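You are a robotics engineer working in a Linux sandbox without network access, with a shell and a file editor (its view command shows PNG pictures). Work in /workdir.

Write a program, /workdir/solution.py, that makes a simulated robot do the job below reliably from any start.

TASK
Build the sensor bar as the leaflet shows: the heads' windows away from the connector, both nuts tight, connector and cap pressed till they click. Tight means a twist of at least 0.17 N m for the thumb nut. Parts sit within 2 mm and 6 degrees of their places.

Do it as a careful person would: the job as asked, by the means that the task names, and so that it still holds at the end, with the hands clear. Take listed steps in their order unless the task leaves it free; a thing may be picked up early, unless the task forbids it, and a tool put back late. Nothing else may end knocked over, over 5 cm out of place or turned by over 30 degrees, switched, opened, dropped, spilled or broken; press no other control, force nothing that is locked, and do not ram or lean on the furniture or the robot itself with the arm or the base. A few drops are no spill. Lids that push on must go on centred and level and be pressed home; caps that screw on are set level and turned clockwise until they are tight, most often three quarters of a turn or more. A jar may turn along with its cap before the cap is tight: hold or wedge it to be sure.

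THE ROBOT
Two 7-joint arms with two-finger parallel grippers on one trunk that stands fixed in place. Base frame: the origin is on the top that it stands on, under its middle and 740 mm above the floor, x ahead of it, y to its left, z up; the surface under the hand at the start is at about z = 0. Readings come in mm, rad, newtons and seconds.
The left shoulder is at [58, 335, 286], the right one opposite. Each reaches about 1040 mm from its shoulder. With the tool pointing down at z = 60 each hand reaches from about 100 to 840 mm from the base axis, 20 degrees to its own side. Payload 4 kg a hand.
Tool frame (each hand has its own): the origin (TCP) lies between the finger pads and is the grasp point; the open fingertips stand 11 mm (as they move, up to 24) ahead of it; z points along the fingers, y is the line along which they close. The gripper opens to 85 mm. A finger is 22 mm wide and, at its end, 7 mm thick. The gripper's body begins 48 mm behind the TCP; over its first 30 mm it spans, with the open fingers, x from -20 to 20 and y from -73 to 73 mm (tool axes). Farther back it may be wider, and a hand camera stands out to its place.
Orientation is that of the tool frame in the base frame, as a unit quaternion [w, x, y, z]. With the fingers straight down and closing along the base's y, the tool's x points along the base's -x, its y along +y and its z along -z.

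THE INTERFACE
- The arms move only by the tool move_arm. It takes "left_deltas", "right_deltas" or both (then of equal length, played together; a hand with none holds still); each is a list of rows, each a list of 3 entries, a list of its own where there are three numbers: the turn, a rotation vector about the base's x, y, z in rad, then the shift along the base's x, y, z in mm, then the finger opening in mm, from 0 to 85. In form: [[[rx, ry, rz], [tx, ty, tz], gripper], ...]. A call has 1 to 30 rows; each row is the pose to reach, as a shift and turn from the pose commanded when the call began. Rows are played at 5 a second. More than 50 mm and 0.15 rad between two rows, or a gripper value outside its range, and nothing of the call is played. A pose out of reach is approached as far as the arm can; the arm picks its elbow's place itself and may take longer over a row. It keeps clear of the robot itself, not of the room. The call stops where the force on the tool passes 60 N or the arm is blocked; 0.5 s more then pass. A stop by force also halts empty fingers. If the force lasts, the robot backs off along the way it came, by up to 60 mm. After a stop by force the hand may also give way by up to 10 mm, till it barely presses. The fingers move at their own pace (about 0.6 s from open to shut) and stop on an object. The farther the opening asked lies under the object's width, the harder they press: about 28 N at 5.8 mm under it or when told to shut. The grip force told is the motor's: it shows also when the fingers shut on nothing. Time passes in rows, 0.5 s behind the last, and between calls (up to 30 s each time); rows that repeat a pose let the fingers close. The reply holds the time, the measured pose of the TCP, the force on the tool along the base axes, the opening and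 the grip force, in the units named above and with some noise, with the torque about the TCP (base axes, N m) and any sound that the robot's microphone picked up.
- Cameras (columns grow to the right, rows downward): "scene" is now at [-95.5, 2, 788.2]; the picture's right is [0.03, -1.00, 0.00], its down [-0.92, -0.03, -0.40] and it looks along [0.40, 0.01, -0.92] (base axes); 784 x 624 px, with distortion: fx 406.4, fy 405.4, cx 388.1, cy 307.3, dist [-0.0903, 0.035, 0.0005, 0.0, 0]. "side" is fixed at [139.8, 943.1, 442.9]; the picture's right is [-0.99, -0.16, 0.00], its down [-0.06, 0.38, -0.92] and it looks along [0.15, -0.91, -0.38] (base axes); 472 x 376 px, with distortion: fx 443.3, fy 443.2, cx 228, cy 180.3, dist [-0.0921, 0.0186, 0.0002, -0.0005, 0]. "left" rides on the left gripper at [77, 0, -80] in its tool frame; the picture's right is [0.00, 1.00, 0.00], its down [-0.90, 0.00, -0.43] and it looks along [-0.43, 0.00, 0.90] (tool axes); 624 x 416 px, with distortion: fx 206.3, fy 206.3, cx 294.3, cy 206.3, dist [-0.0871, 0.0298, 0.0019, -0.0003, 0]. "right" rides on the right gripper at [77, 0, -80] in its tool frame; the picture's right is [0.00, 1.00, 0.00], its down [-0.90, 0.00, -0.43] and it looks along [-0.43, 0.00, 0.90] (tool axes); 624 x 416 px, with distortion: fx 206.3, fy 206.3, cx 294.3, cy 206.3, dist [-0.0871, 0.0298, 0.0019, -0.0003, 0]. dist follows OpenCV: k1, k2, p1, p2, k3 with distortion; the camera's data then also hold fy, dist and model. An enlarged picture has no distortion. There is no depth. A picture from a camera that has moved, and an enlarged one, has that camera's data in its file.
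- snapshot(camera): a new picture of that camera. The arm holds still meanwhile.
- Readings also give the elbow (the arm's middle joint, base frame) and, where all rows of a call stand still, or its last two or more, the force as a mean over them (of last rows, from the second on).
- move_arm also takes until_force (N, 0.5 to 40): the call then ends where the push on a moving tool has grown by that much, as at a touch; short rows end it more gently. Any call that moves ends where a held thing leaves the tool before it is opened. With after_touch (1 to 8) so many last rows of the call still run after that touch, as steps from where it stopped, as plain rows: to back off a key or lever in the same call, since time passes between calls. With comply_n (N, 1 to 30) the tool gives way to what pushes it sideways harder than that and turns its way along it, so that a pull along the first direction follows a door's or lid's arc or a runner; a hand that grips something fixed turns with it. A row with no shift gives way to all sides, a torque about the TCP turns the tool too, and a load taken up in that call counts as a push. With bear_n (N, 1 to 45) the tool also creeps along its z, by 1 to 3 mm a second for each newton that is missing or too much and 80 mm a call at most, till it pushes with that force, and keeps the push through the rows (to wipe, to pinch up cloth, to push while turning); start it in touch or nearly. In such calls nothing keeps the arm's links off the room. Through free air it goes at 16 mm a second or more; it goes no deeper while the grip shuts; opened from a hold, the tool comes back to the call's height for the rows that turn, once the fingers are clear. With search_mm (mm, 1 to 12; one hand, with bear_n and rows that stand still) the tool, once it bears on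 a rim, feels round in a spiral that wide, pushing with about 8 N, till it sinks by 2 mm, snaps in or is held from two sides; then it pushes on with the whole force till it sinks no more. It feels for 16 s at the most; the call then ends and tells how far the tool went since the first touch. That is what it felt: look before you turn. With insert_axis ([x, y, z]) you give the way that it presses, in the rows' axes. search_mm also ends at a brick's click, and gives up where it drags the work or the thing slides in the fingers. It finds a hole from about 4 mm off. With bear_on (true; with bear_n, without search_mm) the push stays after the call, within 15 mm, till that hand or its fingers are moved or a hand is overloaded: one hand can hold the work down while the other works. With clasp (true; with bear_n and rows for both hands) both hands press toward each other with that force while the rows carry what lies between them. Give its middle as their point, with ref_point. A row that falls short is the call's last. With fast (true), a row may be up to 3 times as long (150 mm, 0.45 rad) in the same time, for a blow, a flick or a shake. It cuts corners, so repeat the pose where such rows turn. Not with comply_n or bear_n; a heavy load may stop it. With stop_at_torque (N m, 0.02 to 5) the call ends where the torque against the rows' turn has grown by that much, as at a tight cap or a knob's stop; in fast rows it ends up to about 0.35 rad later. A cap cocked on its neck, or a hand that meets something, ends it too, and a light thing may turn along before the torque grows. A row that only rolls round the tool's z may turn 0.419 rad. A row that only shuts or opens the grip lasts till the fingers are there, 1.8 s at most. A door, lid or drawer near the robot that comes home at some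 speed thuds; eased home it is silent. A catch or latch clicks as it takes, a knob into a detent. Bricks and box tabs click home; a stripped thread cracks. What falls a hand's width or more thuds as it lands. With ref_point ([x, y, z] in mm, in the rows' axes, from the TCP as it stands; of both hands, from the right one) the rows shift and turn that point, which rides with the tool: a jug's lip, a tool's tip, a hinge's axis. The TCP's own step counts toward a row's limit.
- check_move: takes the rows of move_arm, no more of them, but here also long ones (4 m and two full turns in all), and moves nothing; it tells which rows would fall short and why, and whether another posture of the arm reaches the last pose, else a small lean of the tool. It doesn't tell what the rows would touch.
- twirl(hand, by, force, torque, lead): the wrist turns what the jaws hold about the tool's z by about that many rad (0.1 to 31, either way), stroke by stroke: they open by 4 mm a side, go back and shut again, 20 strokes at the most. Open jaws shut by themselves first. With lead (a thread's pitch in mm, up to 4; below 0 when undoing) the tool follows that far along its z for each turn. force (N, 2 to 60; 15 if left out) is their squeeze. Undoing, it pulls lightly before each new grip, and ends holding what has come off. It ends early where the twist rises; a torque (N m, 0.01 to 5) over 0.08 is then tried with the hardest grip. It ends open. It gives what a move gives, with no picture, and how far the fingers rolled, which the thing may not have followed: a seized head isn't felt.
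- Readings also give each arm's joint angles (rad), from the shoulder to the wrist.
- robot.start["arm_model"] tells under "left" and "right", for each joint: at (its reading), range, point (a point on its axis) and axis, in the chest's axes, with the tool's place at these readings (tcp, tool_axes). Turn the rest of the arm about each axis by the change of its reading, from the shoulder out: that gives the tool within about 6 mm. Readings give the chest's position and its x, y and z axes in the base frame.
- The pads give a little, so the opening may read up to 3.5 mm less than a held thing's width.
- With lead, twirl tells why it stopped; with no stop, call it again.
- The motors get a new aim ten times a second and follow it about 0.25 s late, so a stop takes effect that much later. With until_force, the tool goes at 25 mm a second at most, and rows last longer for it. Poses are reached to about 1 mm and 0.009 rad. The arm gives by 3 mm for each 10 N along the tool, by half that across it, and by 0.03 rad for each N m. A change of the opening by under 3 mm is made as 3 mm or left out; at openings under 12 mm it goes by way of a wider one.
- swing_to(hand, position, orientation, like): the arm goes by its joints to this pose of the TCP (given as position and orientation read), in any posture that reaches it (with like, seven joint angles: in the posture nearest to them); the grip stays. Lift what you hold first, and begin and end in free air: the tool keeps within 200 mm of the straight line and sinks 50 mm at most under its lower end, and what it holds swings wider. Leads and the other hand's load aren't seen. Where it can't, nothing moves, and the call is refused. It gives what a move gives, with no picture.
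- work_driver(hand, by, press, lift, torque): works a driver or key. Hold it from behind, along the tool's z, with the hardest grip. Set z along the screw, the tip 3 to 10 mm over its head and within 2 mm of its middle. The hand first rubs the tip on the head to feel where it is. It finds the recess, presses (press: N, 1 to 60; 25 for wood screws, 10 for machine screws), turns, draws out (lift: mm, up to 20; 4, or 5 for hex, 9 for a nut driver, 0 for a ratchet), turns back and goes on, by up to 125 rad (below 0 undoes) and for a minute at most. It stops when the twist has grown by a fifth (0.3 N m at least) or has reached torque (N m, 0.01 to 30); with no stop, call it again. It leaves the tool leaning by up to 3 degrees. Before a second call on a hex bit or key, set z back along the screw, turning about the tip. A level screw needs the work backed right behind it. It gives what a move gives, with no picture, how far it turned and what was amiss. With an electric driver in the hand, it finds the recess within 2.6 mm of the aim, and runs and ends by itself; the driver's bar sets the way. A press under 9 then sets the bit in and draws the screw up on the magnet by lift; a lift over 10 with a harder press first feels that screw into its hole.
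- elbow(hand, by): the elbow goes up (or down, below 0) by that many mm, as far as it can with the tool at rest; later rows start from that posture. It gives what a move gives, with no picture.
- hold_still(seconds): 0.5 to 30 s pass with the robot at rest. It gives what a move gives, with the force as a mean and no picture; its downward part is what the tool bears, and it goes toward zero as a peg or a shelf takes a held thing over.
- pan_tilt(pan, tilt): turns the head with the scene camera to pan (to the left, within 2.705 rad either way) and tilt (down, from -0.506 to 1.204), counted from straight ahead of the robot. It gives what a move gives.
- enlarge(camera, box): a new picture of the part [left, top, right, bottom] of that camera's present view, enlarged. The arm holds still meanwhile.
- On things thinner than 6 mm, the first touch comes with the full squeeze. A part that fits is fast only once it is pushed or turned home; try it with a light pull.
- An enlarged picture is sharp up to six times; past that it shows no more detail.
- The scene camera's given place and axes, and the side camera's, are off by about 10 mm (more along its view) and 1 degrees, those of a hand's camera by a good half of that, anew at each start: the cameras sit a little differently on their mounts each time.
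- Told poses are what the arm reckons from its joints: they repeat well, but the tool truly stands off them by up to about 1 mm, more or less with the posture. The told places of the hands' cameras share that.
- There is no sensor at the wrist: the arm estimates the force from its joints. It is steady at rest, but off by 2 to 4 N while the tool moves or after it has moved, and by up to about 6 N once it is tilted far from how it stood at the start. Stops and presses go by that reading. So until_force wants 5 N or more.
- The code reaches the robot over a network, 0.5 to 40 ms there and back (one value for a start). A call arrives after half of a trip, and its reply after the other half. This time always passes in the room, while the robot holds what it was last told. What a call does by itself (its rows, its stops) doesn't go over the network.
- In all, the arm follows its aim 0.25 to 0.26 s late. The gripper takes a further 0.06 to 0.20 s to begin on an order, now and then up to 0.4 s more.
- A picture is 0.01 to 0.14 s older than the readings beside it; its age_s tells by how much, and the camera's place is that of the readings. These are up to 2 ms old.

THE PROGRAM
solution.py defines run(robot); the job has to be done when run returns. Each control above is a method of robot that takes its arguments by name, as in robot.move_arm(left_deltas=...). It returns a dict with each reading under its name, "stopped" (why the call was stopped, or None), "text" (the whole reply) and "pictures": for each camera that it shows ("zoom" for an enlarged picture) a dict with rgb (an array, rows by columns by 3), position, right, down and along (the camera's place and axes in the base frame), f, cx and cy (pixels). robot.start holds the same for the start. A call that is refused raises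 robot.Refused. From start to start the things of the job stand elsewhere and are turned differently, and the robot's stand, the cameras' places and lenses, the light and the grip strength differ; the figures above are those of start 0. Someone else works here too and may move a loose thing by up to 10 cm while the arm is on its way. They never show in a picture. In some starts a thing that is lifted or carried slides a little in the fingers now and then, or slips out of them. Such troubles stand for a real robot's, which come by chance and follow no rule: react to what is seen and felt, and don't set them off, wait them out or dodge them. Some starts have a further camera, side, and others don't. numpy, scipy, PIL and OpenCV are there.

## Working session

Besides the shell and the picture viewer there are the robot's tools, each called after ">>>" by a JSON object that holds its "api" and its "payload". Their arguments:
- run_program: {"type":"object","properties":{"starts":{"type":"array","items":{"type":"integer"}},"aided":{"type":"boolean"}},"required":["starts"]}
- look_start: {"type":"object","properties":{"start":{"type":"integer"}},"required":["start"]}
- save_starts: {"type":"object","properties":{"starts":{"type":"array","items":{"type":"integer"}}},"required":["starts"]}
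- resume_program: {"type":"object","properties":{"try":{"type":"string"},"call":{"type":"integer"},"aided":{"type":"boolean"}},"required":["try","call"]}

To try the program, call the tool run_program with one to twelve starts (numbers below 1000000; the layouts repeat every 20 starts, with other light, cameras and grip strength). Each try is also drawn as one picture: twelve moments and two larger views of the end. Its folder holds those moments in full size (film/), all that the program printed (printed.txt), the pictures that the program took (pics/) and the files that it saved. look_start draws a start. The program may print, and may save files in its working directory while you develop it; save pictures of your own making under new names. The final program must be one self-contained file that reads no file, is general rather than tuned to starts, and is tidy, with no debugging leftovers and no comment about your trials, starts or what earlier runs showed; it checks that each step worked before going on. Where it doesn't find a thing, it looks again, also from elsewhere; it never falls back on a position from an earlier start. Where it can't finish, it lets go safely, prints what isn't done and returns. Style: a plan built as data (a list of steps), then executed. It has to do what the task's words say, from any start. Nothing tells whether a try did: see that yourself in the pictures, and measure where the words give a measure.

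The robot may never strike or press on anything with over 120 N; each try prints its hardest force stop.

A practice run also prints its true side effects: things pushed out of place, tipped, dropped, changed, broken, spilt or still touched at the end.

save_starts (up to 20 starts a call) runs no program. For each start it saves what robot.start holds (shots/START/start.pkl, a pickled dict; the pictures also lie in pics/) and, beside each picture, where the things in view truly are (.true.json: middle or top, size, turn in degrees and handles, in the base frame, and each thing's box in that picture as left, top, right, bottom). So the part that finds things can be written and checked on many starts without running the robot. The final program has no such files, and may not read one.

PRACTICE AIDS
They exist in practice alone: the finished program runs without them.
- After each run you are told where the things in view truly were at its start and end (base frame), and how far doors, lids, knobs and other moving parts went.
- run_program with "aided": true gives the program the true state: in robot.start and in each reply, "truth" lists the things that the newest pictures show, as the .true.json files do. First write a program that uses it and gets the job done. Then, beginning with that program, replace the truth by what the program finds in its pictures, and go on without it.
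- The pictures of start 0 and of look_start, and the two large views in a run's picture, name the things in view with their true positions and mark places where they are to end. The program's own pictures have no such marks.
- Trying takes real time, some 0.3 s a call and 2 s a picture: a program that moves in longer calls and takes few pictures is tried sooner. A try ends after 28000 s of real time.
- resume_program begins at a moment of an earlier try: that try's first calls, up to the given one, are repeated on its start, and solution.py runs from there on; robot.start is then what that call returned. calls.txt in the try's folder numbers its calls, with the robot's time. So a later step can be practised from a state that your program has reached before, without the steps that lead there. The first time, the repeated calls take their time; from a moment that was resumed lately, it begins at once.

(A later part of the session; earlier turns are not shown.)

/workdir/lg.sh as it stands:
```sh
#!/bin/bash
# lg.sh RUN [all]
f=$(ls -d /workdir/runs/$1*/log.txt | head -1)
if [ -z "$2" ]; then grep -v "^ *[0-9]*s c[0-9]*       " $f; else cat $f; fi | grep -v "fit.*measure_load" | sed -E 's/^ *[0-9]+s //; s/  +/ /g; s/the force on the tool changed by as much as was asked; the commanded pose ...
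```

>>> {"api": "run_program", "payload": {"starts": [302,303,305,306,309,311,314,316]}}

```text
start 302: the program ran to its end; ended at 1422 s after 637 calls; force stops 0; side effects: none; picture: runs/033_start302/film.png
truly, at the start (base frame, mm): circuit board middle [348.0, 443.0, 17.0], turned -86.0 degrees; light baffle middle [465.0, 495.0, 12.0], turned 63.0 degrees; cover plate middle [267.0, 443.0, 16.0], turned -86.0 degrees; sensor head middle [210.0, -122.0, 24.0], turned -88.0 degrees; red lens middle [468.0, -248.0, 8.0], turned -103.0 degrees; sensor head middle [212.0, -172.0, 24.0], turned -88.0 degrees; green lens middle [386.0, 78.0, 8.0], turned 66.0 degrees; sensor head middle [214.0, -222.0, 24.0], turned -88.0 degrees; yellow lens middle [193.0, -33.0, 8.0], turned 11.0 degrees; sensor head middle [216.0, -272.0, 24.0], turned -88.0 degrees; purple lens middle [448.0, -137.0, 8.0], turned -39.0 degrees; thumb nut middle [399.0, -381.0, 7.0], turned 6.0 degrees; thumb nut middle [230.0, 80.0, 7.0], turned -129.0 degrees; round connector middle [152.0, 109.0, 10.0], turned 20.0 degrees; connector cap middle [187.0, -352.0, 7.0], turned -73.0 degrees; leaflet middle [623.0, 97.0, 133.0], turned -90.0 degrees
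truly, at the end (base frame, mm): circuit board middle [315.0, 100.0, 24.0], turned -90.0 degrees; light baffle middle [315.0, 115.0, 33.0], turned 90.0 degrees; cover plate middle [315.0, 115.0, 49.0], turned -90.0 degrees; sensor head middle [315.0, 57.0, 31.0], turned -90.0 degrees; red lens middle [315.0, 169.0, 48.0], turned 53.0 degrees; sensor head middle [315.0, 93.0, 31.0], turned -90.0 degrees; green lens middle [315.0, 133.0, 48.0], turned 128.0 degrees; sensor head middle [315.0, 165.0, 31.0], turned -90.0 degrees; yellow lens middle [315.0, 97.0, 48.0], turned -154.0 degrees; sensor head middle [315.0, 129.0, 31.0], turned -90.0 degrees; purple lens middle [315.0, 61.0, 48.0], turned -103.0 degrees; thumb nut middle [315.0, 197.0, 60.0], turned 143.0 degrees; thumb nut middle [315.0, 33.0, 60.0], turned 52.0 degrees; round connector middle [315.0, 5.0, 26.0], turned -38.0 degrees; connector cap middle [315.0, 5.0, 37.0], turned 137.0 degrees
Trouble with the red lens: the red lens isn't where it was.
The sensor bar is built.

start 303: the program ran to its end; ended at 1724 s after 759 calls; force stops 0; side effects: none; picture: runs/033_start303/film.png
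truly, at the start (base frame, mm): circuit board middle [263.0, 313.0, 17.0], turned -75.0 degrees; light baffle middle [417.0, 296.0, 12.0], turned 38.0 degrees; cover plate middle [185.0, 297.0, 16.0], turned -75.0 degrees; sensor head middle [288.0, -166.0, 24.0], turned -92.0 degrees; red lens middle [452.0, -12.0, 8.0], turned 60.0 degrees; sensor head middle [286.0, -216.0, 24.0], turned -92.0 degrees; green lens middle [197.0, -379.0, 8.0], turned 132.0 degrees; sensor head middle [285.0, -266.0, 24.0], turned -92.0 degrees; yellow lens middle [397.0, -70.0, 8.0], turned 36.0 degrees; sensor head middle [283.0, -316.0, 24.0], turned -92.0 degrees; purple lens middle [160.0, -253.0, 8.0], turned 156.0 degrees; thumb nut middle [210.0, 76.0, 7.0], turned -56.0 degrees; thumb nut middle [480.0, -286.0, 7.0], turned 131.0 degrees; round connector middle [383.0, 66.0, 10.0], turned -33.0 degrees; connector cap middle [333.0, -420.0, 7.0], turned -117.0 degrees; leaflet middle [616.0, -17.0, 133.0], turned -91.0 degrees
truly, at the end (base frame, mm): circuit board middle [315.0, 50.0, 24.0], turned -90.0 degrees; light baffle middle [315.0, 65.0, 33.0], turned 90.0 degrees; cover plate middle [315.0, 65.0, 49.0], turned -90.0 degrees; sensor head middle [315.0, 43.0, 31.0], turned -90.0 degrees; red lens middle [315.0, 119.0, 48.0], turned 52.0 degrees; sensor head middle [315.0, 79.0, 31.0], turned -90.0 degrees; green lens middle [315.0, 83.0, 48.0], turned 104.0 degrees; sensor head middle [315.0, 115.0, 31.0], turned -90.0 degrees; yellow lens middle [315.0, 47.0, 48.0], turned -23.0 degrees; sensor head middle [314.0, 7.0, 31.0], turned -90.0 degrees; purple lens middle [315.0, 11.0, 48.0], turned -5.0 degrees; thumb nut middle [315.0, 147.0, 60.0], turned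 54.0 degrees; thumb nut middle [315.0, -17.0, 60.0], turned 60.0 degrees; round connector middle [315.0, -45.0, 26.0], turned -114.0 degrees; connector cap middle [315.0, -45.0, 37.0], turned 157.0 degrees
Trouble with the connector: the connector has slipped out of the fingers.
The sensor bar is built.

start 305: the program ran to its end; ended at 1405 s after 633 calls; force stops 0; side effects: none; picture: runs/033_start305/film.png
truly, at the start (base frame, mm): circuit board middle [331.0, 335.0, 17.0], turned -77.0 degrees; light baffle middle [497.0, 318.0, 12.0], turned -78.0 degrees; cover plate middle [252.0, 321.0, 16.0], turned -77.0 degrees; sensor head middle [267.0, -229.0, 24.0], turned -87.0 degrees; red lens middle [162.0, -184.0, 8.0], turned 61.0 degrees; sensor head middle [270.0, -279.0, 24.0], turned -87.0 degrees; green lens middle [368.0, 13.0, 8.0], turned 35.0 degrees; sensor head middle [273.0, -329.0, 24.0], turned -87.0 degrees; yellow lens middle [302.0, -483.0, 8.0], turned 157.0 degrees; sensor head middle [276.0, -379.0, 24.0], turned -87.0 degrees; purple lens middle [167.0, -148.0, 8.0], turned 83.0 degrees; thumb nut middle [446.0, -146.0, 7.0], turned -86.0 degrees; thumb nut middle [459.0, -202.0, 7.0], turned 155.0 degrees; round connector middle [468.0, -287.0, 10.0], turned 115.0 degrees; connector cap middle [492.0, -324.0, 7.0], turned 99.0 degrees; small parts rack middle [331.0, -300.0, 10.0], turned -87.0 degrees
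truly, at the end (base frame, mm): circuit board middle [315.0, 0.0, 24.0], turned -90.0 degrees; light baffle middle [315.0, 15.0, 33.0], turned -90.0 degrees; cover plate middle [315.0, 15.0, 49.0], turned -90.0 degrees; sensor head middle [315.0, -43.0, 31.0], turned -90.0 degrees; red lens middle [315.0, 69.0, 48.0], turned 65.0 degrees; sensor head middle [315.0, 29.0, 31.0], turned -90.0 degrees; green lens middle [315.0, 33.0, 48.0], turned 122.0 degrees; sensor head middle [315.0, -7.0, 31.0], turned -90.0 degrees; yellow lens middle [315.0, -3.0, 48.0], turned 159.0 degrees; sensor head middle [315.0, 65.0, 31.0], turned -90.0 degrees; purple lens middle [315.0, -39.0, 48.0], turned -11.0 degrees; thumb nut middle [315.0, -67.0, 60.0], turned 159.0 degrees; thumb nut middle [315.0, 97.0, 60.0], turned -2.0 degrees; round connector middle [315.0, -95.0, 26.0], turned -102.0 degrees; connector cap middle [315.0, -95.0, 37.0], turned 139.0 degrees
The sensor bar is built.

start 306: the program ran to its end; ended at 1364 s after 607 calls; force stops 0; side effects: none; picture: runs/033_start306/film.png
truly, at the start (base frame, mm): circuit board middle [353.0, 322.0, 17.0], turned -84.0 degrees; light baffle middle [161.0, 200.0, 12.0], turned 77.0 degrees; cover plate middle [273.0, 318.0, 16.0], turned -84.0 degrees; sensor head middle [254.0, -202.0, 24.0], turned -87.0 degrees; red lens middle [451.0, -16.0, 8.0], turned -169.0 degrees; sensor head middle [257.0, -252.0, 24.0], turned -87.0 degrees; green lens middle [258.0, -31.0, 8.0], turned 119.0 degrees; sensor head middle [260.0, -302.0, 24.0], turned -87.0 degrees; yellow lens middle [438.0, -164.0, 8.0], turned -127.0 degrees; sensor head middle [263.0, -352.0, 24.0], turned -87.0 degrees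; purple lens middle [164.0, -207.0, 8.0], turned -166.0 degrees; thumb nut middle [157.0, -71.0, 7.0], turned -71.0 degrees; thumb nut middle [240.0, -78.0, 7.0], turned -145.0 degrees; round connector middle [393.0, -36.0, 10.0], turned -55.0 degrees; connector cap middle [361.0, -419.0, 7.0], turned 121.0 degrees; small parts rack middle [319.0, -274.0, 10.0], turned -87.0 degrees
truly, at the end (base frame, mm): circuit board middle [315.0, 50.0, 24.0], turned -90.0 degrees; light baffle middle [315.0, 65.0, 33.0], turned -90.0 degrees; cover plate middle [315.0, 65.0, 49.0], turned -90.0 degrees; sensor head middle [315.0, 7.0, 31.0], turned -90.0 degrees; red lens middle [315.0, 119.0, 48.0], turned -118.0 degrees; sensor head middle [315.0, 79.0, 31.0], turned -90.0 degrees; green lens middle [315.0, 83.0, 48.0], turned 31.0 degrees; sensor head middle [315.0, 43.0, 31.0], turned -90.0 degrees; yellow lens middle [315.0, 47.0, 48.0], turned 104.0 degrees; sensor head middle [315.0, 115.0, 31.0], turned -90.0 degrees; purple lens middle [315.0, 11.0, 48.0], turned 99.0 degrees; thumb nut middle [315.0, 147.0, 60.0], turned -13.0 degrees; thumb nut middle [315.0, -17.0, 60.0], turned 100.0 degrees; round connector middle [315.0, -45.0, 26.0], turned -59.0 degrees; connector cap middle [315.0, -45.0, 37.0], turned 125.0 degrees
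The sensor bar is built.

start 309: the program ran to its end; ended at 1873 s after 807 calls; force stops 0; side effects: none; picture: runs/033_start309/film.png
truly, at the start (base frame, mm): circuit board middle [314.0, 490.0, 17.0], turned -83.0 degrees; light baffle middle [515.0, 490.0, 12.0], turned 23.0 degrees; cover plate middle [234.0, 485.0, 16.0], turned -83.0 degrees; sensor head middle [137.0, -78.0, 24.0], turned -66.0 degrees; red lens middle [460.0, -32.0, 8.0], turned -179.0 degrees; sensor head middle [157.0, -123.0, 24.0], turned -66.0 degrees; green lens middle [228.0, 116.0, 8.0], turned 135.0 degrees; sensor head middle [177.0, -169.0, 24.0], turned -66.0 degrees; yellow lens middle [207.0, 57.0, 8.0], turned 173.0 degrees; sensor head middle [197.0, -215.0, 24.0], turned -66.0 degrees; purple lens middle [174.0, 68.0, 8.0], turned 65.0 degrees; thumb nut middle [431.0, 32.0, 7.0], turned -176.0 degrees; thumb nut middle [440.0, 94.0, 7.0], turned -49.0 degrees; round connector middle [491.0, -177.0, 10.0], turned 153.0 degrees; connector cap middle [449.0, -106.0, 7.0], turned -23.0 degrees; leaflet middle [613.0, 174.0, 133.0], turned -96.0 degrees
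truly, at the end (base frame, mm): circuit board middle [315.0, 148.0, 26.0], turned -90.0 degrees; light baffle middle [315.0, 163.0, 35.0], turned -90.0 degrees; cover plate middle [315.0, 163.0, 51.0], turned -90.0 degrees; sensor head middle [315.0, 213.0, 32.0], turned -90.0 degrees; red lens middle [315.0, 218.0, 48.0], turned 158.0 degrees; sensor head middle [315.0, 105.0, 34.0], turned -90.0 degrees; green lens middle [315.0, 182.0, 49.0], turned 150.0 degrees; sensor head middle [315.0, 177.0, 32.0], turned -90.0 degrees; yellow lens middle [315.0, 145.0, 50.0], turned 6.0 degrees; sensor head middle [315.0, 141.0, 33.0], turned -90.0 degrees; purple lens middle [315.0, 109.0, 51.0], turned -52.0 degrees; thumb nut middle [315.0, 82.0, 63.0], turned -89.0 degrees; thumb nut middle [315.0, 246.0, 60.0], turned 126.0 degrees; round connector middle [315.0, 53.0, 30.0], turned -120.0 degrees; connector cap middle [315.0, 53.0, 42.0], turned 8.0 degrees
Trouble with the head: the head has slipped out of the fingers.
Trouble with the head: the fingers have missed the head.
Trouble with the nut: the nut has slipped out of the fingers.
Trouble with the nut: the nut has slipped out of the fingers.
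The sensor bar is built.

start 311: the program ran to its end; ended at 1391 s after 630 calls; force stops 0; side effects: none; picture: runs/033_start311/film.png
truly, at the start (base frame, mm): circuit board middle [222.0, 496.0, 17.0], turned -94.0 degrees; light baffle middle [380.0, 595.0, 12.0], turned -15.0 degrees; cover plate middle [143.0, 507.0, 16.0], turned -94.0 degrees; sensor head middle [239.0, 42.0, 24.0], turned -84.0 degrees; red lens middle [173.0, 102.0, 8.0], turned -103.0 degrees; sensor head middle [245.0, -8.0, 24.0], turned -84.0 degrees; green lens middle [183.0, -191.0, 8.0], turned -177.0 degrees; sensor head middle [250.0, -58.0, 24.0], turned -84.0 degrees; yellow lens middle [416.0, -199.0, 8.0], turned 2.0 degrees; sensor head middle [255.0, -107.0, 24.0], turned -84.0 degrees; purple lens middle [190.0, 203.0, 8.0], turned 28.0 degrees; thumb nut middle [260.0, 275.0, 7.0], turned -148.0 degrees; thumb nut middle [222.0, 142.0, 7.0], turned -36.0 degrees; round connector middle [392.0, 161.0, 10.0], turned -6.0 degrees; connector cap middle [277.0, -219.0, 7.0], turned 102.0 degrees; small parts rack middle [307.0, -27.0, 10.0], turned -84.0 degrees
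truly, at the end (base frame, mm): circuit board middle [315.0, 250.0, 24.0], turned -90.0 degrees; light baffle middle [315.0, 265.0, 33.0], turned -90.0 degrees; cover plate middle [315.0, 265.0, 49.0], turned -90.0 degrees; sensor head middle [315.0, 279.0, 31.0], turned -90.0 degrees; red lens middle [315.0, 319.0, 48.0], turned -22.0 degrees; sensor head middle [315.0, 315.0, 31.0], turned -90.0 degrees; green lens middle [315.0, 283.0, 48.0], turned -128.0 degrees; sensor head middle [315.0, 243.0, 31.0], turned -90.0 degrees; yellow lens middle [315.0, 247.0, 48.0], turned -48.0 degrees; sensor head middle [315.0, 207.0, 31.0], turned -90.0 degrees; purple lens middle [315.0, 211.0, 48.0], turned -24.0 degrees; thumb nut middle [315.0, 183.0, 60.0], turned 92.0 degrees; thumb nut middle [315.0, 347.0, 60.0], turned -9.0 degrees; round connector middle [315.0, 155.0, 26.0], turned 13.0 degrees; connector cap middle [315.0, 155.0, 38.0], turned 18.0 degrees; plate rest middle [182.0, 504.0, 6.0], turned -94.0 degrees
The sensor bar is built.

start 314: the program ran to its end; ended at 1591 s after 750 calls; force stops 0; side effects: none; picture: runs/033_start314/film.png
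truly, at the start (base frame, mm): circuit board middle [209.0, 182.0, 17.0], turned -81.0 degrees; light baffle middle [390.0, 253.0, 12.0], turned 56.0 degrees; cover plate middle [130.0, 173.0, 16.0], turned -81.0 degrees; sensor head middle [269.0, -257.0, 24.0], turned -90.0 degrees; red lens middle [207.0, -220.0, 8.0], turned 178.0 degrees; sensor head middle [270.0, -307.0, 24.0], turned -90.0 degrees; green lens middle [417.0, 35.0, 8.0], turned 39.0 degrees; sensor head middle [270.0, -357.0, 24.0], turned -90.0 degrees; yellow lens middle [176.0, -486.0, 8.0], turned 169.0 degrees; sensor head middle [270.0, -407.0, 24.0], turned -90.0 degrees; purple lens middle [448.0, -445.0, 8.0], turned -167.0 degrees; thumb nut middle [195.0, -22.0, 7.0], turned -109.0 degrees; thumb nut middle [403.0, -99.0, 7.0], turned -9.0 degrees; round connector middle [466.0, -345.0, 10.0], turned -67.0 degrees; connector cap middle [433.0, -486.0, 7.0], turned 172.0 degrees; leaflet middle [629.0, -79.0, 133.0], turned -81.0 degrees
truly, at the end (base frame, mm): circuit board middle [315.0, -50.0, 24.0], turned -90.0 degrees; light baffle middle [315.0, -35.0, 33.0], turned 90.0 degrees; cover plate middle [315.0, -35.0, 49.0], turned -90.0 degrees; sensor head middle [315.0, -93.0, 31.0], turned -90.0 degrees; red lens middle [315.0, 19.0, 48.0], turned -152.0 degrees; sensor head middle [315.0, -21.0, 31.0], turned -90.0 degrees; green lens middle [315.0, -17.0, 48.0], turned 15.0 degrees; sensor head middle [315.0, 15.0, 31.0], turned -90.0 degrees; yellow lens middle [315.0, -53.0, 48.0], turned 173.0 degrees; sensor head middle [315.0, -57.0, 31.0], turned -90.0 degrees; purple lens middle [315.0, -89.0, 48.0], turned -85.0 degrees; thumb nut middle [315.0, -117.0,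 60.0], turned 117.0 degrees; thumb nut middle [315.0, 47.0, 60.0], turned 171.0 degrees; round connector middle [315.0, -145.0, 26.0], turned -95.0 degrees; connector cap middle [315.0, -145.0, 37.0], turned -113.0 degrees
Trouble with the connector: the connector isn't where it was.
The sensor bar is built.

start 316: the program ran to its end; ended at 1464 s after 672 calls; force stops 0; side effects: none; picture: runs/033_start316/film.png
truly, at the start (base frame, mm): circuit board middle [203.0, 98.0, 17.0], turned -120.0 degrees; light baffle middle [485.0, 222.0, 12.0], turned -101.0 degrees; cover plate middle [137.0, 143.0, 16.0], turned -120.0 degrees; sensor head middle [270.0, -400.0, 24.0], turned -92.0 degrees; red lens middle [238.0, -228.0, 8.0], turned -143.0 degrees; sensor head middle [268.0, -450.0, 24.0], turned -92.0 degrees; green lens middle [387.0, -85.0, 8.0], turned -33.0 degrees; sensor head middle [266.0, -500.0, 24.0], turned -92.0 degrees; yellow lens middle [205.0, -588.0, 8.0], turned -133.0 degrees; sensor head middle [264.0, -550.0, 24.0], turned -92.0 degrees; purple lens middle [164.0, -466.0, 8.0], turned 116.0 degrees; thumb nut middle [457.0, -537.0, 7.0], turned 10.0 degrees; thumb nut middle [262.0, -158.0, 7.0], turned 29.0 degrees; round connector middle [469.0, -373.0, 10.0], turned 2.0 degrees; connector cap middle [161.0, -542.0, 7.0], turned 92.0 degrees; leaflet middle [551.0, -121.0, 133.0], turned -102.0 degrees
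truly, at the end (base frame, mm): circuit board middle [315.0, -150.0, 24.0], turned -90.0 degrees; light baffle middle [315.0, -135.0, 33.0], turned -90.0 degrees; cover plate middle [315.0, -135.0, 49.0], turned 90.0 degrees; sensor head middle [315.0, -121.0, 31.0], turned -90.0 degrees; red lens middle [315.0, -82.0, 48.0], turned -128.0 degrees; sensor head middle [314.0, -157.0, 31.0], turned -90.0 degrees; green lens middle [315.0, -118.0, 48.0], turned 107.0 degrees; sensor head middle [315.0, -86.0, 31.0], turned -90.0 degrees; yellow lens middle [314.0, -154.0, 48.0], turned 138.0 degrees; sensor head middle [315.0, -193.0, 31.0], turned -90.0 degrees; purple lens middle [315.0, -190.0, 48.0], turned 71.0 degrees; thumb nut middle [315.0, -53.0, 60.0], turned 28.0 degrees; thumb nut middle [315.0, -217.0, 60.0], turned -96.0 degrees; round connector middle [315.0, -245.0, 26.0], turned -109.0 degrees; connector cap middle [315.0, -245.0, 38.0], turned 59.0 degrees
The sensor bar is built.
```

```bash
cd /workdir; W=170 ./lg.sh 033_start309 | grep -E "STEP|TROUBLE|put_in|sits|take|HEARD|twirl|measure_bar" | head -190
```

```text
c54 STEP 0 board
c68 take board left [312.44 505.55 38.53] yaw 97.2 tilt 180.0 w 26.0 op 36.0 cost -6.9
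c74 fit 11 measure_bar score 0.89 sup 0.87 [-0.06 0.4 0.08] [-0.12 -0.22 -0.14]
c77 fit 13 measure_bar score 0.94 sup 0.74 [ 0.3 -0.28 -0.43] [0.16 0.04 0.1 ]
c80 put_in board over goal [-0.09 0.09 0.16]
c85 fit 14 measure_bar score 0.93 sup 1.11 [-0.16 0.06 0.17] [-0.02 0.15 -0.02]
c85 fit 15 sits score 0.75 sup 0.96 [-0.58 -0.56 -0.22] [-0.26 0.66 -0.06]
c85 sits board True
c85 STEP 1 head
c97 take head left [136.78 -78.87 47.96] yaw -66.9 tilt 180.0 w 13.0 op 23.0 cost -6.9
c105 fit 27 measure_bar score 0.71 sup 0.98 [ 0.17 -0.73 -0.37] [-0.01 -0.92 0.12]
c110 put_in head over goal [0.08 2.2 0.82]
c115 fit 28 measure_bar score 0.78 sup 1.42 [-0.22 1.35 0.35] [-0.1 0.37 0.06]
c115 fit 29 sits score 0.78 sup 1.84 [-0.19 0.35 0.48] [-0.28 0.34 -0.13]
c115 sits head True
c115 STEP 2 head
c127 take head left [ 177.73 -170.04 47.96] yaw 113.5 tilt 180.0 w 13.0 op 23.0 cost -8.5
c139 fit 44 measure_bar score 0.74 sup 0.95 [ 0.4 -0.16 -0.29] [-0.09 -0.06 -0.05]
c142 put_in head over goal [0.57 0.25 0.19]
c147 fit 45 measure_bar score 0.62 sup 1.06 [-0.06 -0.12 0.06] [0. 0.51 0.12]
c147 fit 46 sits score 0.77 sup 1.80 [0.14 0.44 0.26] [ 0.92 0.17 -0.36]
c147 sits head True
c147 STEP 3 head
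c159 take head left [ 197.33 -215.72 47.96] yaw 112.7 tilt 180.0 w 13.0 op 23.0 cost -8.5
c161 !! put_in the head has slipped out of the fingers
c161 TROUBLE head the head has slipped out of the fingers
c163 STEP 3 head
c176 !! take the fingers have missed the head
c176 TROUBLE head the fingers have missed the head
c178 STEP 3 head
c190 take head left [ 225.27 -176.53 43.96] yaw -30.6 tilt 180.0 w 13.0 op 23.0 cost -5.9
c199 fit 80 measure_bar score 0.64 sup 0.89 [-0.45 -0.37 -0.14] [ 0.15 0.57 -0.19]
c202 put_in head over goal [0.22 0.3 1.09]
c207 fit 81 measure_bar score 0.61 sup 1.09 [0.06 0.11 0.94] [-0.38 0.25 -0.03]
c207 fit 82 sits score 0.75 sup 1.74 [ 0.15 -0.15 0.22] [-0.49 -0.6 -0.52]
c207 sits head True
c207 STEP 4 head
c219 take head left [ 157.74 -123.24 47.96] yaw 113.4 tilt 180.0 w 13.0 op 23.0 cost -7.4
c230 fit 94 measure_bar score 0.68 sup 1.08 [ 0.24 0.89 -0.5 ] [0.08 0.93 0. ]
c233 fit 96 measure_bar score 0.64 sup 0.98 [-0.29 -0.15 0. ] [0.09 0.29 0.13]
c236 put_in head over goal [ 0.41 -0.39 0.58]
c241 fit 97 measure_bar score 0.67 sup 1.33 [ 0.1 -0.44 -0.13] [ 0.06 0.11 -0. ]
c241 fit 98 sits score 0.77 sup 1.79 [0.13 0.21 0.54] [-0.26 -0.83 -0.52]
c241 sits head True
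c241 STEP 5 connector
c256 take connector right [ 479.62 -171.71 25.96] yaw -27.3 tilt 135.0 w 19.0 op 29.0 cost -1.1
c280 take connector right [ 480.39 -225.09 38.68] yaw -30.6 tilt 180.0 w 12.0 op 22.0 cost -8.9
c289 fit 120 measure_bar score 0.58 sup 0.57 [ 0.27 -0.08 0.12] [ 0.09 0.38 -0.08]
c294 put_in connector over goal [0.37 0.66 1.13]
c295 HEARD ['heard: snap']
c301 fit 121 measure_bar score 0.52 sup 0.77 [-0.12 -0.12 0.19] [0.07 0.12 0.01]
c301 fit 122 sits score 0.67 sup 0.99 [0.33 0.43 0.63] [ 0.53 -0.29 0.35]
c301 sits connector True
c304 fit 123 measure_bar score 0.72 sup 1.11 [-0.36 0.74 -0.25] [ 0.03 -0.07 0.09]
c304 fit 124 sits score 0.76 sup 1.68 [0.28 0.3 0.58] [-0.51 1.44 0.76]
c304 sits head True
c307 fit 125 measure_bar score 0.62 sup 1.08 [-0.03 0.39 -0.46] [-0.07 0.05 0.12]
c307 fit 126 sits score 0.72 sup 1.56 [ 0.2 -0.33 0.55] [0.08 1.59 0.7 ]
c307 sits head True
c310 fit 127 measure_bar score 0.65 sup 1.27 [-0.12 -0.09 -0.61] [ 0.05 0.09 -0.05]
c310 fit 128 sits score 0.67 sup 1.42 [0.26 0.43 0.28] [ 0.21 -0.81 -0.4 ]
c310 sits head True
c318 fit 129 measure_bar score 0.73 sup 1.12 [-0.42 -0.58 -0.79] [-0.24 -0.42 -0.11]
c318 fit 130 sits score 0.77 sup 1.71 [-0.28 -0.06 0.21] [-0.1 -0.21 -0.14]
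c318 sits head True
c318 STEP 6 baffle
c330 take baffle left [515.43 490.36 26.52] yaw -156.9 tilt 180.0 w 40.0 op 50.0 cost -7.6
c340 fit 139 measure_bar score 0.74 sup 1.25 [ 1.27 0.57 -1.04] [-0.09 0.26 0.12]
c343 fit 141 measure_bar score 0.95 sup 0.64 [-0.68 -0.22 0.62] [ 0.11 -0.01 -0.15]
c346 put_in baffle over goal [ 0.63 -0.63 0.95]
c351 fit 142 measure_bar score 0.82 sup 0.89 [-0.25 0. 0.11] [ 0.01 -0.08 -0.03]
c351 fit 143 sits score 0.76 sup 0.77 [ 0.7 -0.37 0.36] [ 0.06 -0.5 -0.07]
c351 sits baffle True
c351 STEP 7 red lens
c363 take red lens left [460.98 -33.3 33.14] yaw 102.5 tilt 179.9 w 13.0 op 23.0 cost -8.9
c371 fit 156 measure_bar score 0.73 sup 0.64 [ 0.49 0.21 -0.54] [0.1 0.83 0.14]
c374 fit 158 measure_bar score 0.74 sup 0.65 [ 0.01 -0.07 -0.18] [0.15 0.15 0.04]
c377 put_in red lens over goal [ 0.23 -0.83 0.41]
c382 fit 159 measure_bar score 0.72 sup 0.97 [-0.53 -0.25 0.99] [-0.12 0.05 -0.17]
c382 fit 160 sits score 0.82 sup 0.79 [0.09 0.04 0.97] [-2.4 0.86 1.86]
c382 sits red lens True
c382 STEP 8 green lens
c394 take green lens left [227.58 114.65 32.89] yaw 70.5 tilt 179.8 w 13.0 op 23.0 cost -8.9
c401 fit 171 measure_bar score 0.76 sup 0.75 [ 0.4 0.37 -0.17] [0.01 1.03 0.09]
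c404 fit 173 measure_bar score 0.78 sup 0.78 [-0.1 0. -0.18] [0.05 0.11 0.02]
c407 fit 175 measure_bar score 0.76 sup 0.75 [ 0.14 -0.08 -0.35] [ 0.21 -0.04 0.07]
c410 put_in green lens over goal [ 0.4 -0.12 1.49]
c415 fit 176 measure_bar score 0.79 sup 1.17 [-0.6 -0.34 1.01] [-0.18 0.19 -0.19]
c415 fit 177 sits score 0.65 sup 0.63 [-0.06 -0.27 0.65] [-0.17 1.2 1.76]
c415 sits green lens True
c415 STEP 9 yellow lens
c427 take yellow lens left [206.54 54.63 33.56] yaw 72.2 tilt 180.0 w 13.0 op 23.0 cost -8.9
c435 fit 189 measure_bar score 0.78 sup 0.92 [ 0.06 -0.18 -0.06] [0.04 0.68 0.11]
c438 put_in yellow lens over goal [-0.01 -0.14 1.46]
c443 fit 190 measure_bar score 0.76 sup 1.06 [-0.16 -0.03 0.18] [-0.1 0.24 -0.08]
c443 fit 191 sits score 0.54 sup 0.53 [-0.28 1. 0.61] [-0.24 0.77 -1.25]
c443 sits yellow lens True
c443 STEP 10 purple lens
c460 take purple lens right [172.58 67.42 33.56] yaw 27.3 tilt 180.0 w 13.0 op 23.0 cost -8.9
c468 fit 204 measure_bar score 0.71 sup 0.72 [ 0.26 -1.4 -0.32] [-0.1 0.6 0.01]
c471 fit 206 measure_bar score 0.74 sup 0.74 [0.05 0.11 0.01] [ 0.01 0.12 -0.02]
c474 put_in purple lens over goal [0.13 0.29 0.37]
c479 fit 207 measure_bar score 0.76 sup 1.08 [0.04 0.42 0.44] [ 0.21 0.03 -0.11]
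c479 fit 208 sits score 0.86 sup 0.85 [ 0.01 -0.03 1.27] [ 1.81 -0.23 0.97]
c479 sits purple lens True
c482 fit 209 measure_bar score 0.72 sup 1.02 [0.03 0.21 0.25] [ 0.04 0.09 -0.01]
c482 fit 210 sits score 0.86 sup 0.85 [-0.06 -0.08 0.74] [-0.25 0.55 1.41]
c482 sits purple lens True
c485 fit 211 measure_bar score 0.72 sup 1.05 [ 0.06 -0.26 -0.36] [-0.09 -0.13 0.03]
c485 fit 212 sits score 0.52 sup 0.51 [-0.21 0.75 0.62] [ 0.8 0.63 -0.05]
c485 sits yellow lens True
c488 fit 213 measure_bar score 0.72 sup 1.11 [-0.3 0.15 0.25] [-0.05 0.03 0.09]
c488 fit 214 sits score 0.62 sup 0.61 [0.4 0.48 0.37] [ 1.31 -0.85 1.85]
c488 sits green lens True
c496 fit 215 measure_bar score 0.60 sup 0.82 [-0.19 -0.3 -1.01] [-0.25 0.05 0.06]
c496 fit 216 sits score 0.72 sup 0.71 [-0.03 -0.58 0.9 ] [-0.74 0.47 -0.95]
c496 sits red lens True
c496 STEP 11 cover
c508 take cover left [233.59 487.44 37.6 ] yaw -82.8 tilt 165.0 w 40.0 op 50.0 cost -1.2
c529 take cover left [449.9 525.76 23.52] yaw -89.8 tilt 180.0 w 40.0 op 50.0 cost -5.1
c536 fit 233 measure_bar score 0.69 sup 1.00 [ 0.73 0.47 -0.1 ] [ 0.06 0.1 -0.13]
c539 fit 235 measure_bar score 0.89 sup 0.98 [-0.1 -0.1 0.01] [0.04 0.13 0.1 ]
c542 put_in cover over goal [ 0.12 -0.2 0.33]
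c547 fit 236 measure_bar score 0.85 sup 1.06 [-0.24 0.02 0.21] [-0.12 0.11 -0.02]
c547 fit 237 sits score 0.61 sup 0.53 [-0.25 -0.24 0.71] [0.3 0.13 0.2 ]
c547 sits cover True
c547 STEP 12 nut
c559 take nut left [440.29 94.68 30.06] yaw -109.0 tilt 180.0 w 24.0 op 34.0 cost -8.9
c568 fit 248 measure_bar score 0.65 sup 0.58 [ 0.54 -0.18 -0.64] [0.24 0.3 0.13]
c571 put_in nut over goal [-0.03 0.33 5.74]
c572 twirl 0.25 [315.4, 246.3, 88.1] ['fingers rolled: 17.977', 'strokes: 6']
c574 twirl 0.25 [315.2, 246.8, 86.6] ['fingers rolled: 16.406', 'strokes: 6']
c576 twirl 0.25 [315.3, 247.1, 86.7] ['fingers rolled: 3.718', 'strokes: 4', 'stopped: it turns too hard, or the strokes slip, at about 0.24 N m']
c578 twirl 0.25 [314.7, 245.7, 90.5] ['fingers rolled: 1.344', 'strokes: 3', 'stopped: the twist at the wrist rose to the torque asked for']
c583 fit 249 measure_bar score 0.70 sup 1.02 [-1.38 0.07 0.49] [-0.13 0.13 -0.2 ]
c583 fit 250 sits score 0.71 sup 1.70 [ 0.42 -0.05 -1.06] [ 0.57 -0.09 -1.54]
c583 sits nut True
c583 STEP 13 nut
c595 take nut left [431.64 32.04 30.06] yaw 147.3 tilt 180.0 w 24.0 op 34.0 cost -8.9
c603 fit 260 measure_bar score 0.66 sup 0.65 [0.97 0.89 0.21] [0.17 0.05 0.06]
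c606 put_in nut over goal [ 0.17 -0.12 6.27]
c607 twirl 0.25 [314.5, 83.5, 86.5] ['fingers rolled: 15.708', 'strokes: 6']
c609 twirl 0.25 [315.0, 83.9, 85.5] ['fingers rolled: 15.708', 'strokes: 6']
c611 twirl 0.25 [315.2, 83.4, 86.4] ['fingers rolled: 9.547', 'strokes: 8', 'stopped: it turns too hard, or the strokes slip, at about 0.22 N m']
c613 twirl 0.25 [314.4, 84.0, 90.4] ['fingers rolled: 6.667', 'strokes: 7', 'stopped: the grip shut on nothing']
c614 TROUBLE nut the nut has slipped out of the fingers
c616 STEP 13 nut
c680 take nut right [315.29 82.92 83.06] yaw -57.7 tilt 180.0 w 24.0 op 34.0 cost -8.9
c686 fit 282 measure_bar score 0.38 sup 0.39 [ 0.32 -0.39 0.04] [ 0.24 -0.22 -0.06]
c689 fit 333 measure_bar score 0.37 sup 0.38 [ 0.17 -0.01 -0.15] [ 0.07 0.08 -0.01]
c692 fit 335 measure_bar score 0.41 sup 0.43 [-0.3 -0.11 0.1 ] [-0.01 0.1 0.01]
c695 fit 386 measure_bar score 0.40 sup 0.41 [0.02 0.06 0.08] [-0.04 -0.23 0.03]
c698 put_in nut over goal [-0.18 -0.85 5.08]
c699 twirl 0.25 [316.4, 70.1, 91.9] ['fingers rolled: 0.367', 'strokes: 1', 'stopped: the grip shut on nothing']
c700 TROUBLE nut the nut has slipped out of the fingers
c702 STEP 13 nut
c742 take nut right [314.74 83.49 83.06] yaw -76.7 tilt 180.0 w 24.0 op 34.0 cost -8.9
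c748 fit 397 measure_bar score 0.38 sup 0.39 [ 0.11 -0.41 0.01] [ 0.17 -0.2 -0.03]
c751 fit 448 measure_bar score 0.38 sup 0.39 [0.16 0.46 0.18] [ 0.08 -0.21 0.05]
c754 fit 499 measure_bar score 0.38 sup 0.40 [-0.46 0.04 -0.05] [ 0.05 0.01 -0.05]
c757 fit 501 measure_bar score 0.39 sup 0.41 [ 0.19 -0.02 -0.29] [-0.03 -0.1 0.02]
c760 put_in nut over goal [-0.02 0.25 5.44]
c761 twirl 0.25 [314.6, 74.0, 87.0] ['fingers rolled: 1.047', 'strokes: 2', 'stopped: the twist at the wrist rose to the torque asked for']
c766 fit 502 measure_bar score 0.65 sup 0.94 [-0.04 0.04 0.18] [-0.13 0.61 -0.05]
c766 fit 503 sits score 0.74 sup 1.79 [-0.23 1.84 0.93] [-0.45 -0.17 0.78]
c766 sits nut False
c769 fit 504 measure_bar score 0.59 sup 0.89 [ 0.31 1.27 -0.09] [-0.11 -0.32 -0. ]
c769 fit 505 sits score 0.74 sup 1.81 [-0.19 0.17 0.58] [-0.5 -0.28 2.11]
c769 sits nut True
c769 STEP 14 cap
c781 take cap right [ 449.66 -104.84 26.38] yaw -121.9 tilt 180.0 w 17.0 op 27.0 cost -6.3
c788 fit 519 measure_bar score 0.48 sup 0.44 [-0.04 -0.36 -0.09] [0.01 0.16 0.03]
c791 fit 521 measure_bar score 0.48 sup 0.44 [-0.15 0.04 -0.01] [0. 0.04 0.03]
c795 HEARD ['heard: snap']
c796 put_in cap over goal [-0.38 -2.27 5.43]
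c801 fit 522 measure_bar score 0.60 sup 0.77 [ 0.05 -0.8 0.23] [ 0.14 -0.11 -0.08]
c801 fit 523 sits score 0.49 sup 0.63 [-0.35 -0.29 1.91] [-4.56 2.37 2.72]
c801 sits cap True
```

View /workdir/runs/033_start309/film.png

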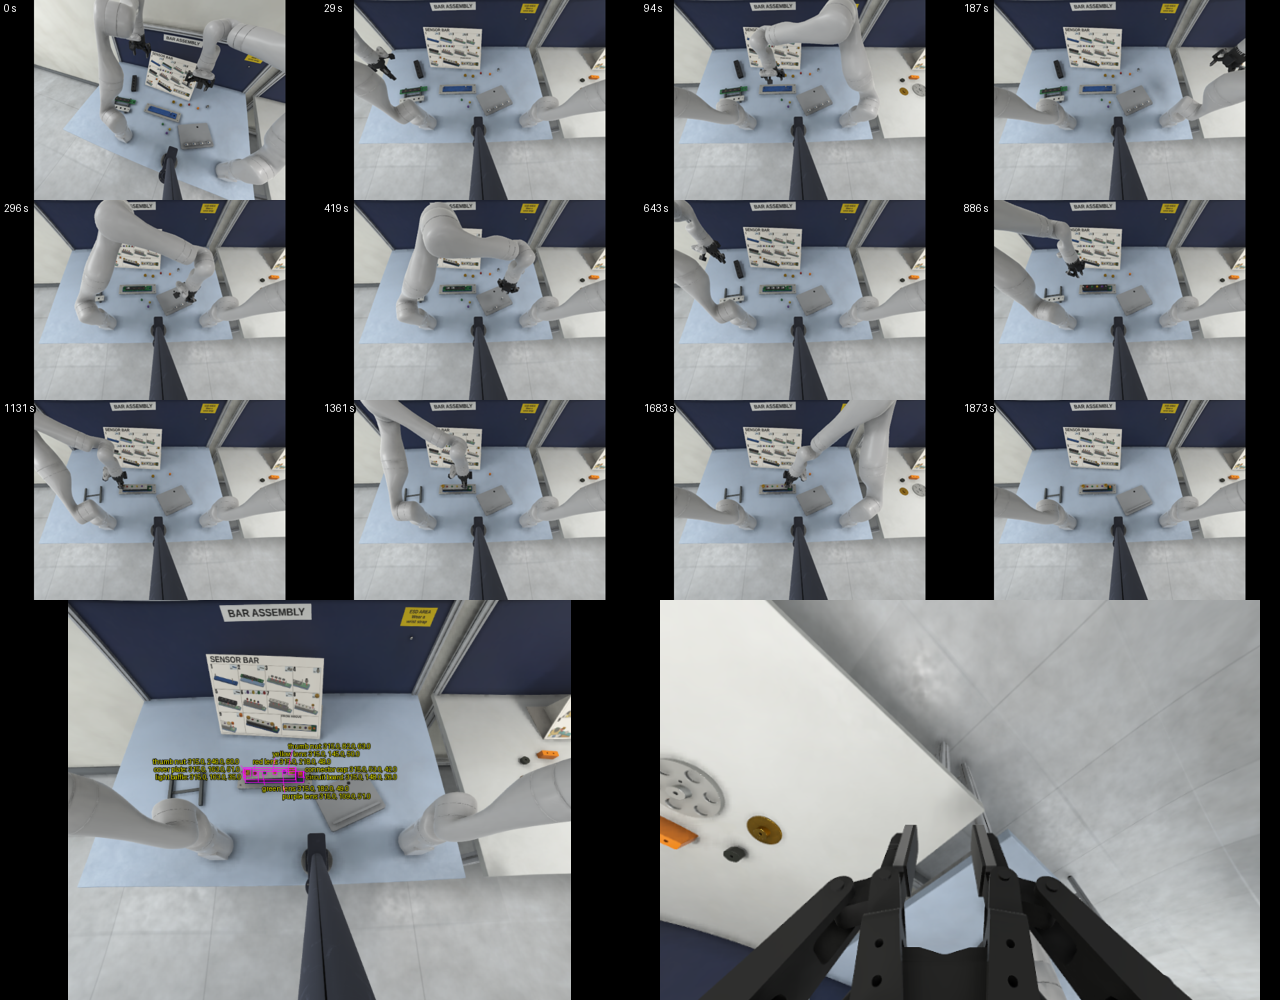

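```bash
cd /workdir && for r in runs/033_* runs/030_* runs/029_*; do echo $r; grep -hE "put_in nut|twirl 0" $r/log.txt | sed -E "s/^ *[0-9]+s //; s/fingers rolled: //; s/stopped: //; s/the twist at the wrist rose to the torque asked for/TIGHT/; s/twirl //; s/put_in nut over goal/IN/; s/'//g; s/strokes: //" | awk '{$1=""; printf "%s |", $0} END {print ""}' | sed -E 's/\| +IN/\n IN/g; s/\[[0-9.]+, [-0-9.]+, ([0-9.]+)\]/z\1/g'; done
```

```text
runs/033_start302
 IN [-0.12 0.23 6.08] | 0.25 z85.8 [16.406, 6] | 0.25 z83.0 [15.533, 6] | 0.25 z82.7 [6.301, 5, TIGHT] 
 IN [0.07 0.72 6.15] | 0.25 z85.4 [16.93, 6] | 0.25 z83.9 [15.708, 6] | 0.25 z84.1 [5.812, 5, TIGHT] |
runs/033_start303
 IN [0.38 0.07 6.04] | 0.25 z85.1 [16.581, 6] | 0.25 z83.2 [15.533, 6] | 0.25 z82.1 [5.62, 4, TIGHT] 
 IN [-0.02 0.37 6.01] | 0.25 z85.2 [17.104, 6] | 0.25 z82.7 [15.708, 6] | 0.25 z81.5 [5.166, 4, TIGHT] |
runs/033_start305
 IN [-0.24 -0.42 5.54] | 0.25 z85.6 [16.581, 6] | 0.25 z82.2 [15.708, 6] | 0.25 z84.6 [5.62, 5, TIGHT] 
 IN [-0.24 0.16 6.26] | 0.25 z84.6 [14.137, 6] | 0.25 z81.4 [15.708, 6] | 0.25 z80.0 [8.098, 6, TIGHT] |
runs/033_start306
 IN [ 0.72 -0.01 5.66] | 0.25 z86.7 [17.977, 6] | 0.25 z83.6 [16.581, 6] | 0.25 z84.4 [3.648, 5, TIGHT] 
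 IN [0.61 0.17 6.06] | 0.25 z86.8 [15.708, 6] | 0.25 z85.2 [15.708, 6] | 0.25 z84.2 [6.51, 5, TIGHT] |
runs/033_start309
 IN [-0.03 0.33 5.74] | 0.25 z88.1 [17.977, 6] | 0.25 z86.6 [16.406, 6] | 0.25 z86.7 [3.718, 4, it turns too hard, or the strokes slip, at about 0.24 N m] | 0.25 z90.5 [1.344, 3, TIGHT] 
 IN [ 0.17 -0.12 6.27] | 0.25 z86.5 [15.708, 6] | 0.25 z85.5 [15.708, 6] | 0.25 z86.4 [9.547, 8, it turns too hard, or the strokes slip, at about 0.22 N m] | 0.25 z90.4 [6.667, 7, the grip shut on nothing] 
 IN [-0.18 -0.85 5.08] | 0.25 z91.9 [0.367, 1, the grip shut on nothing] 
 IN [-0.02 0.25 5.44] | 0.25 z87.0 [1.047, 2, TIGHT] |
runs/033_start311
 IN [-0.18 -0. 5.55] | 0.25 z88.0 [17.977, 6] | 0.25 z88.1 [16.232, 6] | 0.25 z86.9 [3.997, 5, TIGHT] 
 IN [0.11 0.07 6.24] | 0.25 z86.1 [16.406, 6] | 0.25 z84.1 [15.708, 6] | 0.25 z82.9 [5.62, 4, TIGHT] |
runs/033_start314
 IN [-0.24 -0.07 5.67] | 0.25 z84.9 [16.93, 6] | 0.25 z84.2 [15.708, 6] | 0.25 z83.6 [5.428, 4, TIGHT] 
 IN [-0.3 0.67 6.11] | 0.25 z85.9 [14.312, 6] | 0.25 z83.7 [15.708, 6] | 0.25 z82.2 [7.854, 5, TIGHT] |
runs/033_start316
 IN [ 0.02 -0.27 5.68] | 0.25 z84.9 [17.104, 6] | 0.25 z82.9 [15.708, 6] | 0.25 z81.4 [5.166, 4, TIGHT] 
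 IN [0.69 0.03 5.96] | 0.25 z84.5 [14.661, 6] | 0.25 z81.9 [15.708, 6] | 0.25 z82.1 [7.418, 5, TIGHT] |
runs/030_start201
 IN [-0.15 -0.22 5.18] | 0.25 z85.3 [17.977, 6] | 0.25 z83.8 [16.406, 6] | 0.25 z84.7 [4.154, 4, TIGHT] 
 IN [-0.32 -0.03 6.02] | 0.25 z85.9 [15.708, 6] | 0.25 z83.4 [15.708, 6] | 0.25 z83.2 [6.405, 5, TIGHT] |
runs/030_start207
 IN [ 0.46 -0.35 5.14] | 0.25 z85.5 [17.628, 6] | 0.25 z83.4 [15.533, 6] | 0.25 z82.5 [4.608, 4, TIGHT] 
 IN [ 0.44 -0.25 5.81] | 0.25 z84.6 [15.359, 6] | 0.25 z81.9 [15.708, 6] | 0.25 z83.9 [9.268, 7, TIGHT] |
runs/030_start208

runs/030_start210

runs/030_start212
 IN [-0.14 -0. 5.77] | 0.25 z87.0 [17.977, 6] | 0.25 z84.4 [16.406, 6] | 0.25 z84.6 [3.822, 4, TIGHT] 
 IN [0.3 0.3 6.32] | 0.25 z89.3 [16.755, 6] | 0.25 z88.3 [15.708, 6] | 0.25 z87.5 [5.62, 4, TIGHT] |
runs/030_start213

runs/029_start100
 IN [ 0.68 -0.06 5.83] | 0.25 z83.0 [16.581, 6] | 0.25 z79.1 [15.533, 6] | 0.25 z81.5 [5.812, 4, TIGHT] 
 IN [-0.17 0.38 5.16] | 0.25 z85.9 [17.104, 6] | 0.25 z84.6 [15.708, 6] | 0.25 z83.4 [5.358, 4, TIGHT] |
runs/029_start104
 IN [-0. -0.14 5.82] | 0.25 z85.7 [17.977, 6] | 0.25 z83.1 [16.232, 6] | 0.25 z84.6 [4.049, 4, TIGHT] 
 IN [ 0.42 -0.11 5.66] | 0.25 z86.1 [15.533, 6] | 0.25 z84.1 [15.708, 6] | 0.25 z83.6 [7.138, 5, TIGHT] |
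runs/029_start107

runs/029_start108
 IN [-0.51 0.16 5.68] | 0.25 z86.0 [17.977, 6] | 0.25 z83.3 [16.581, 6] | 0.25 z84.4 [3.368, 4, TIGHT] 
 IN [ 0.67 -0.4 4.78] | 0.25 z89.7 [1.745, 2, the grip shut on nothing] |
runs/029_start110

runs/029_start115
 IN [0.4 0.08 6.22] | 0.25 z85.7 [17.977, 6] | 0.25 z82.7 [16.232, 6] | 0.25 z84.0 [3.822, 4, TIGHT] 
 IN [0.68 0.1 5.87] | 0.25 z88.1 [16.755, 6] | 0.25 z86.9 [15.708, 6] | 0.25 z86.4 [5.62, 4, TIGHT] |
```

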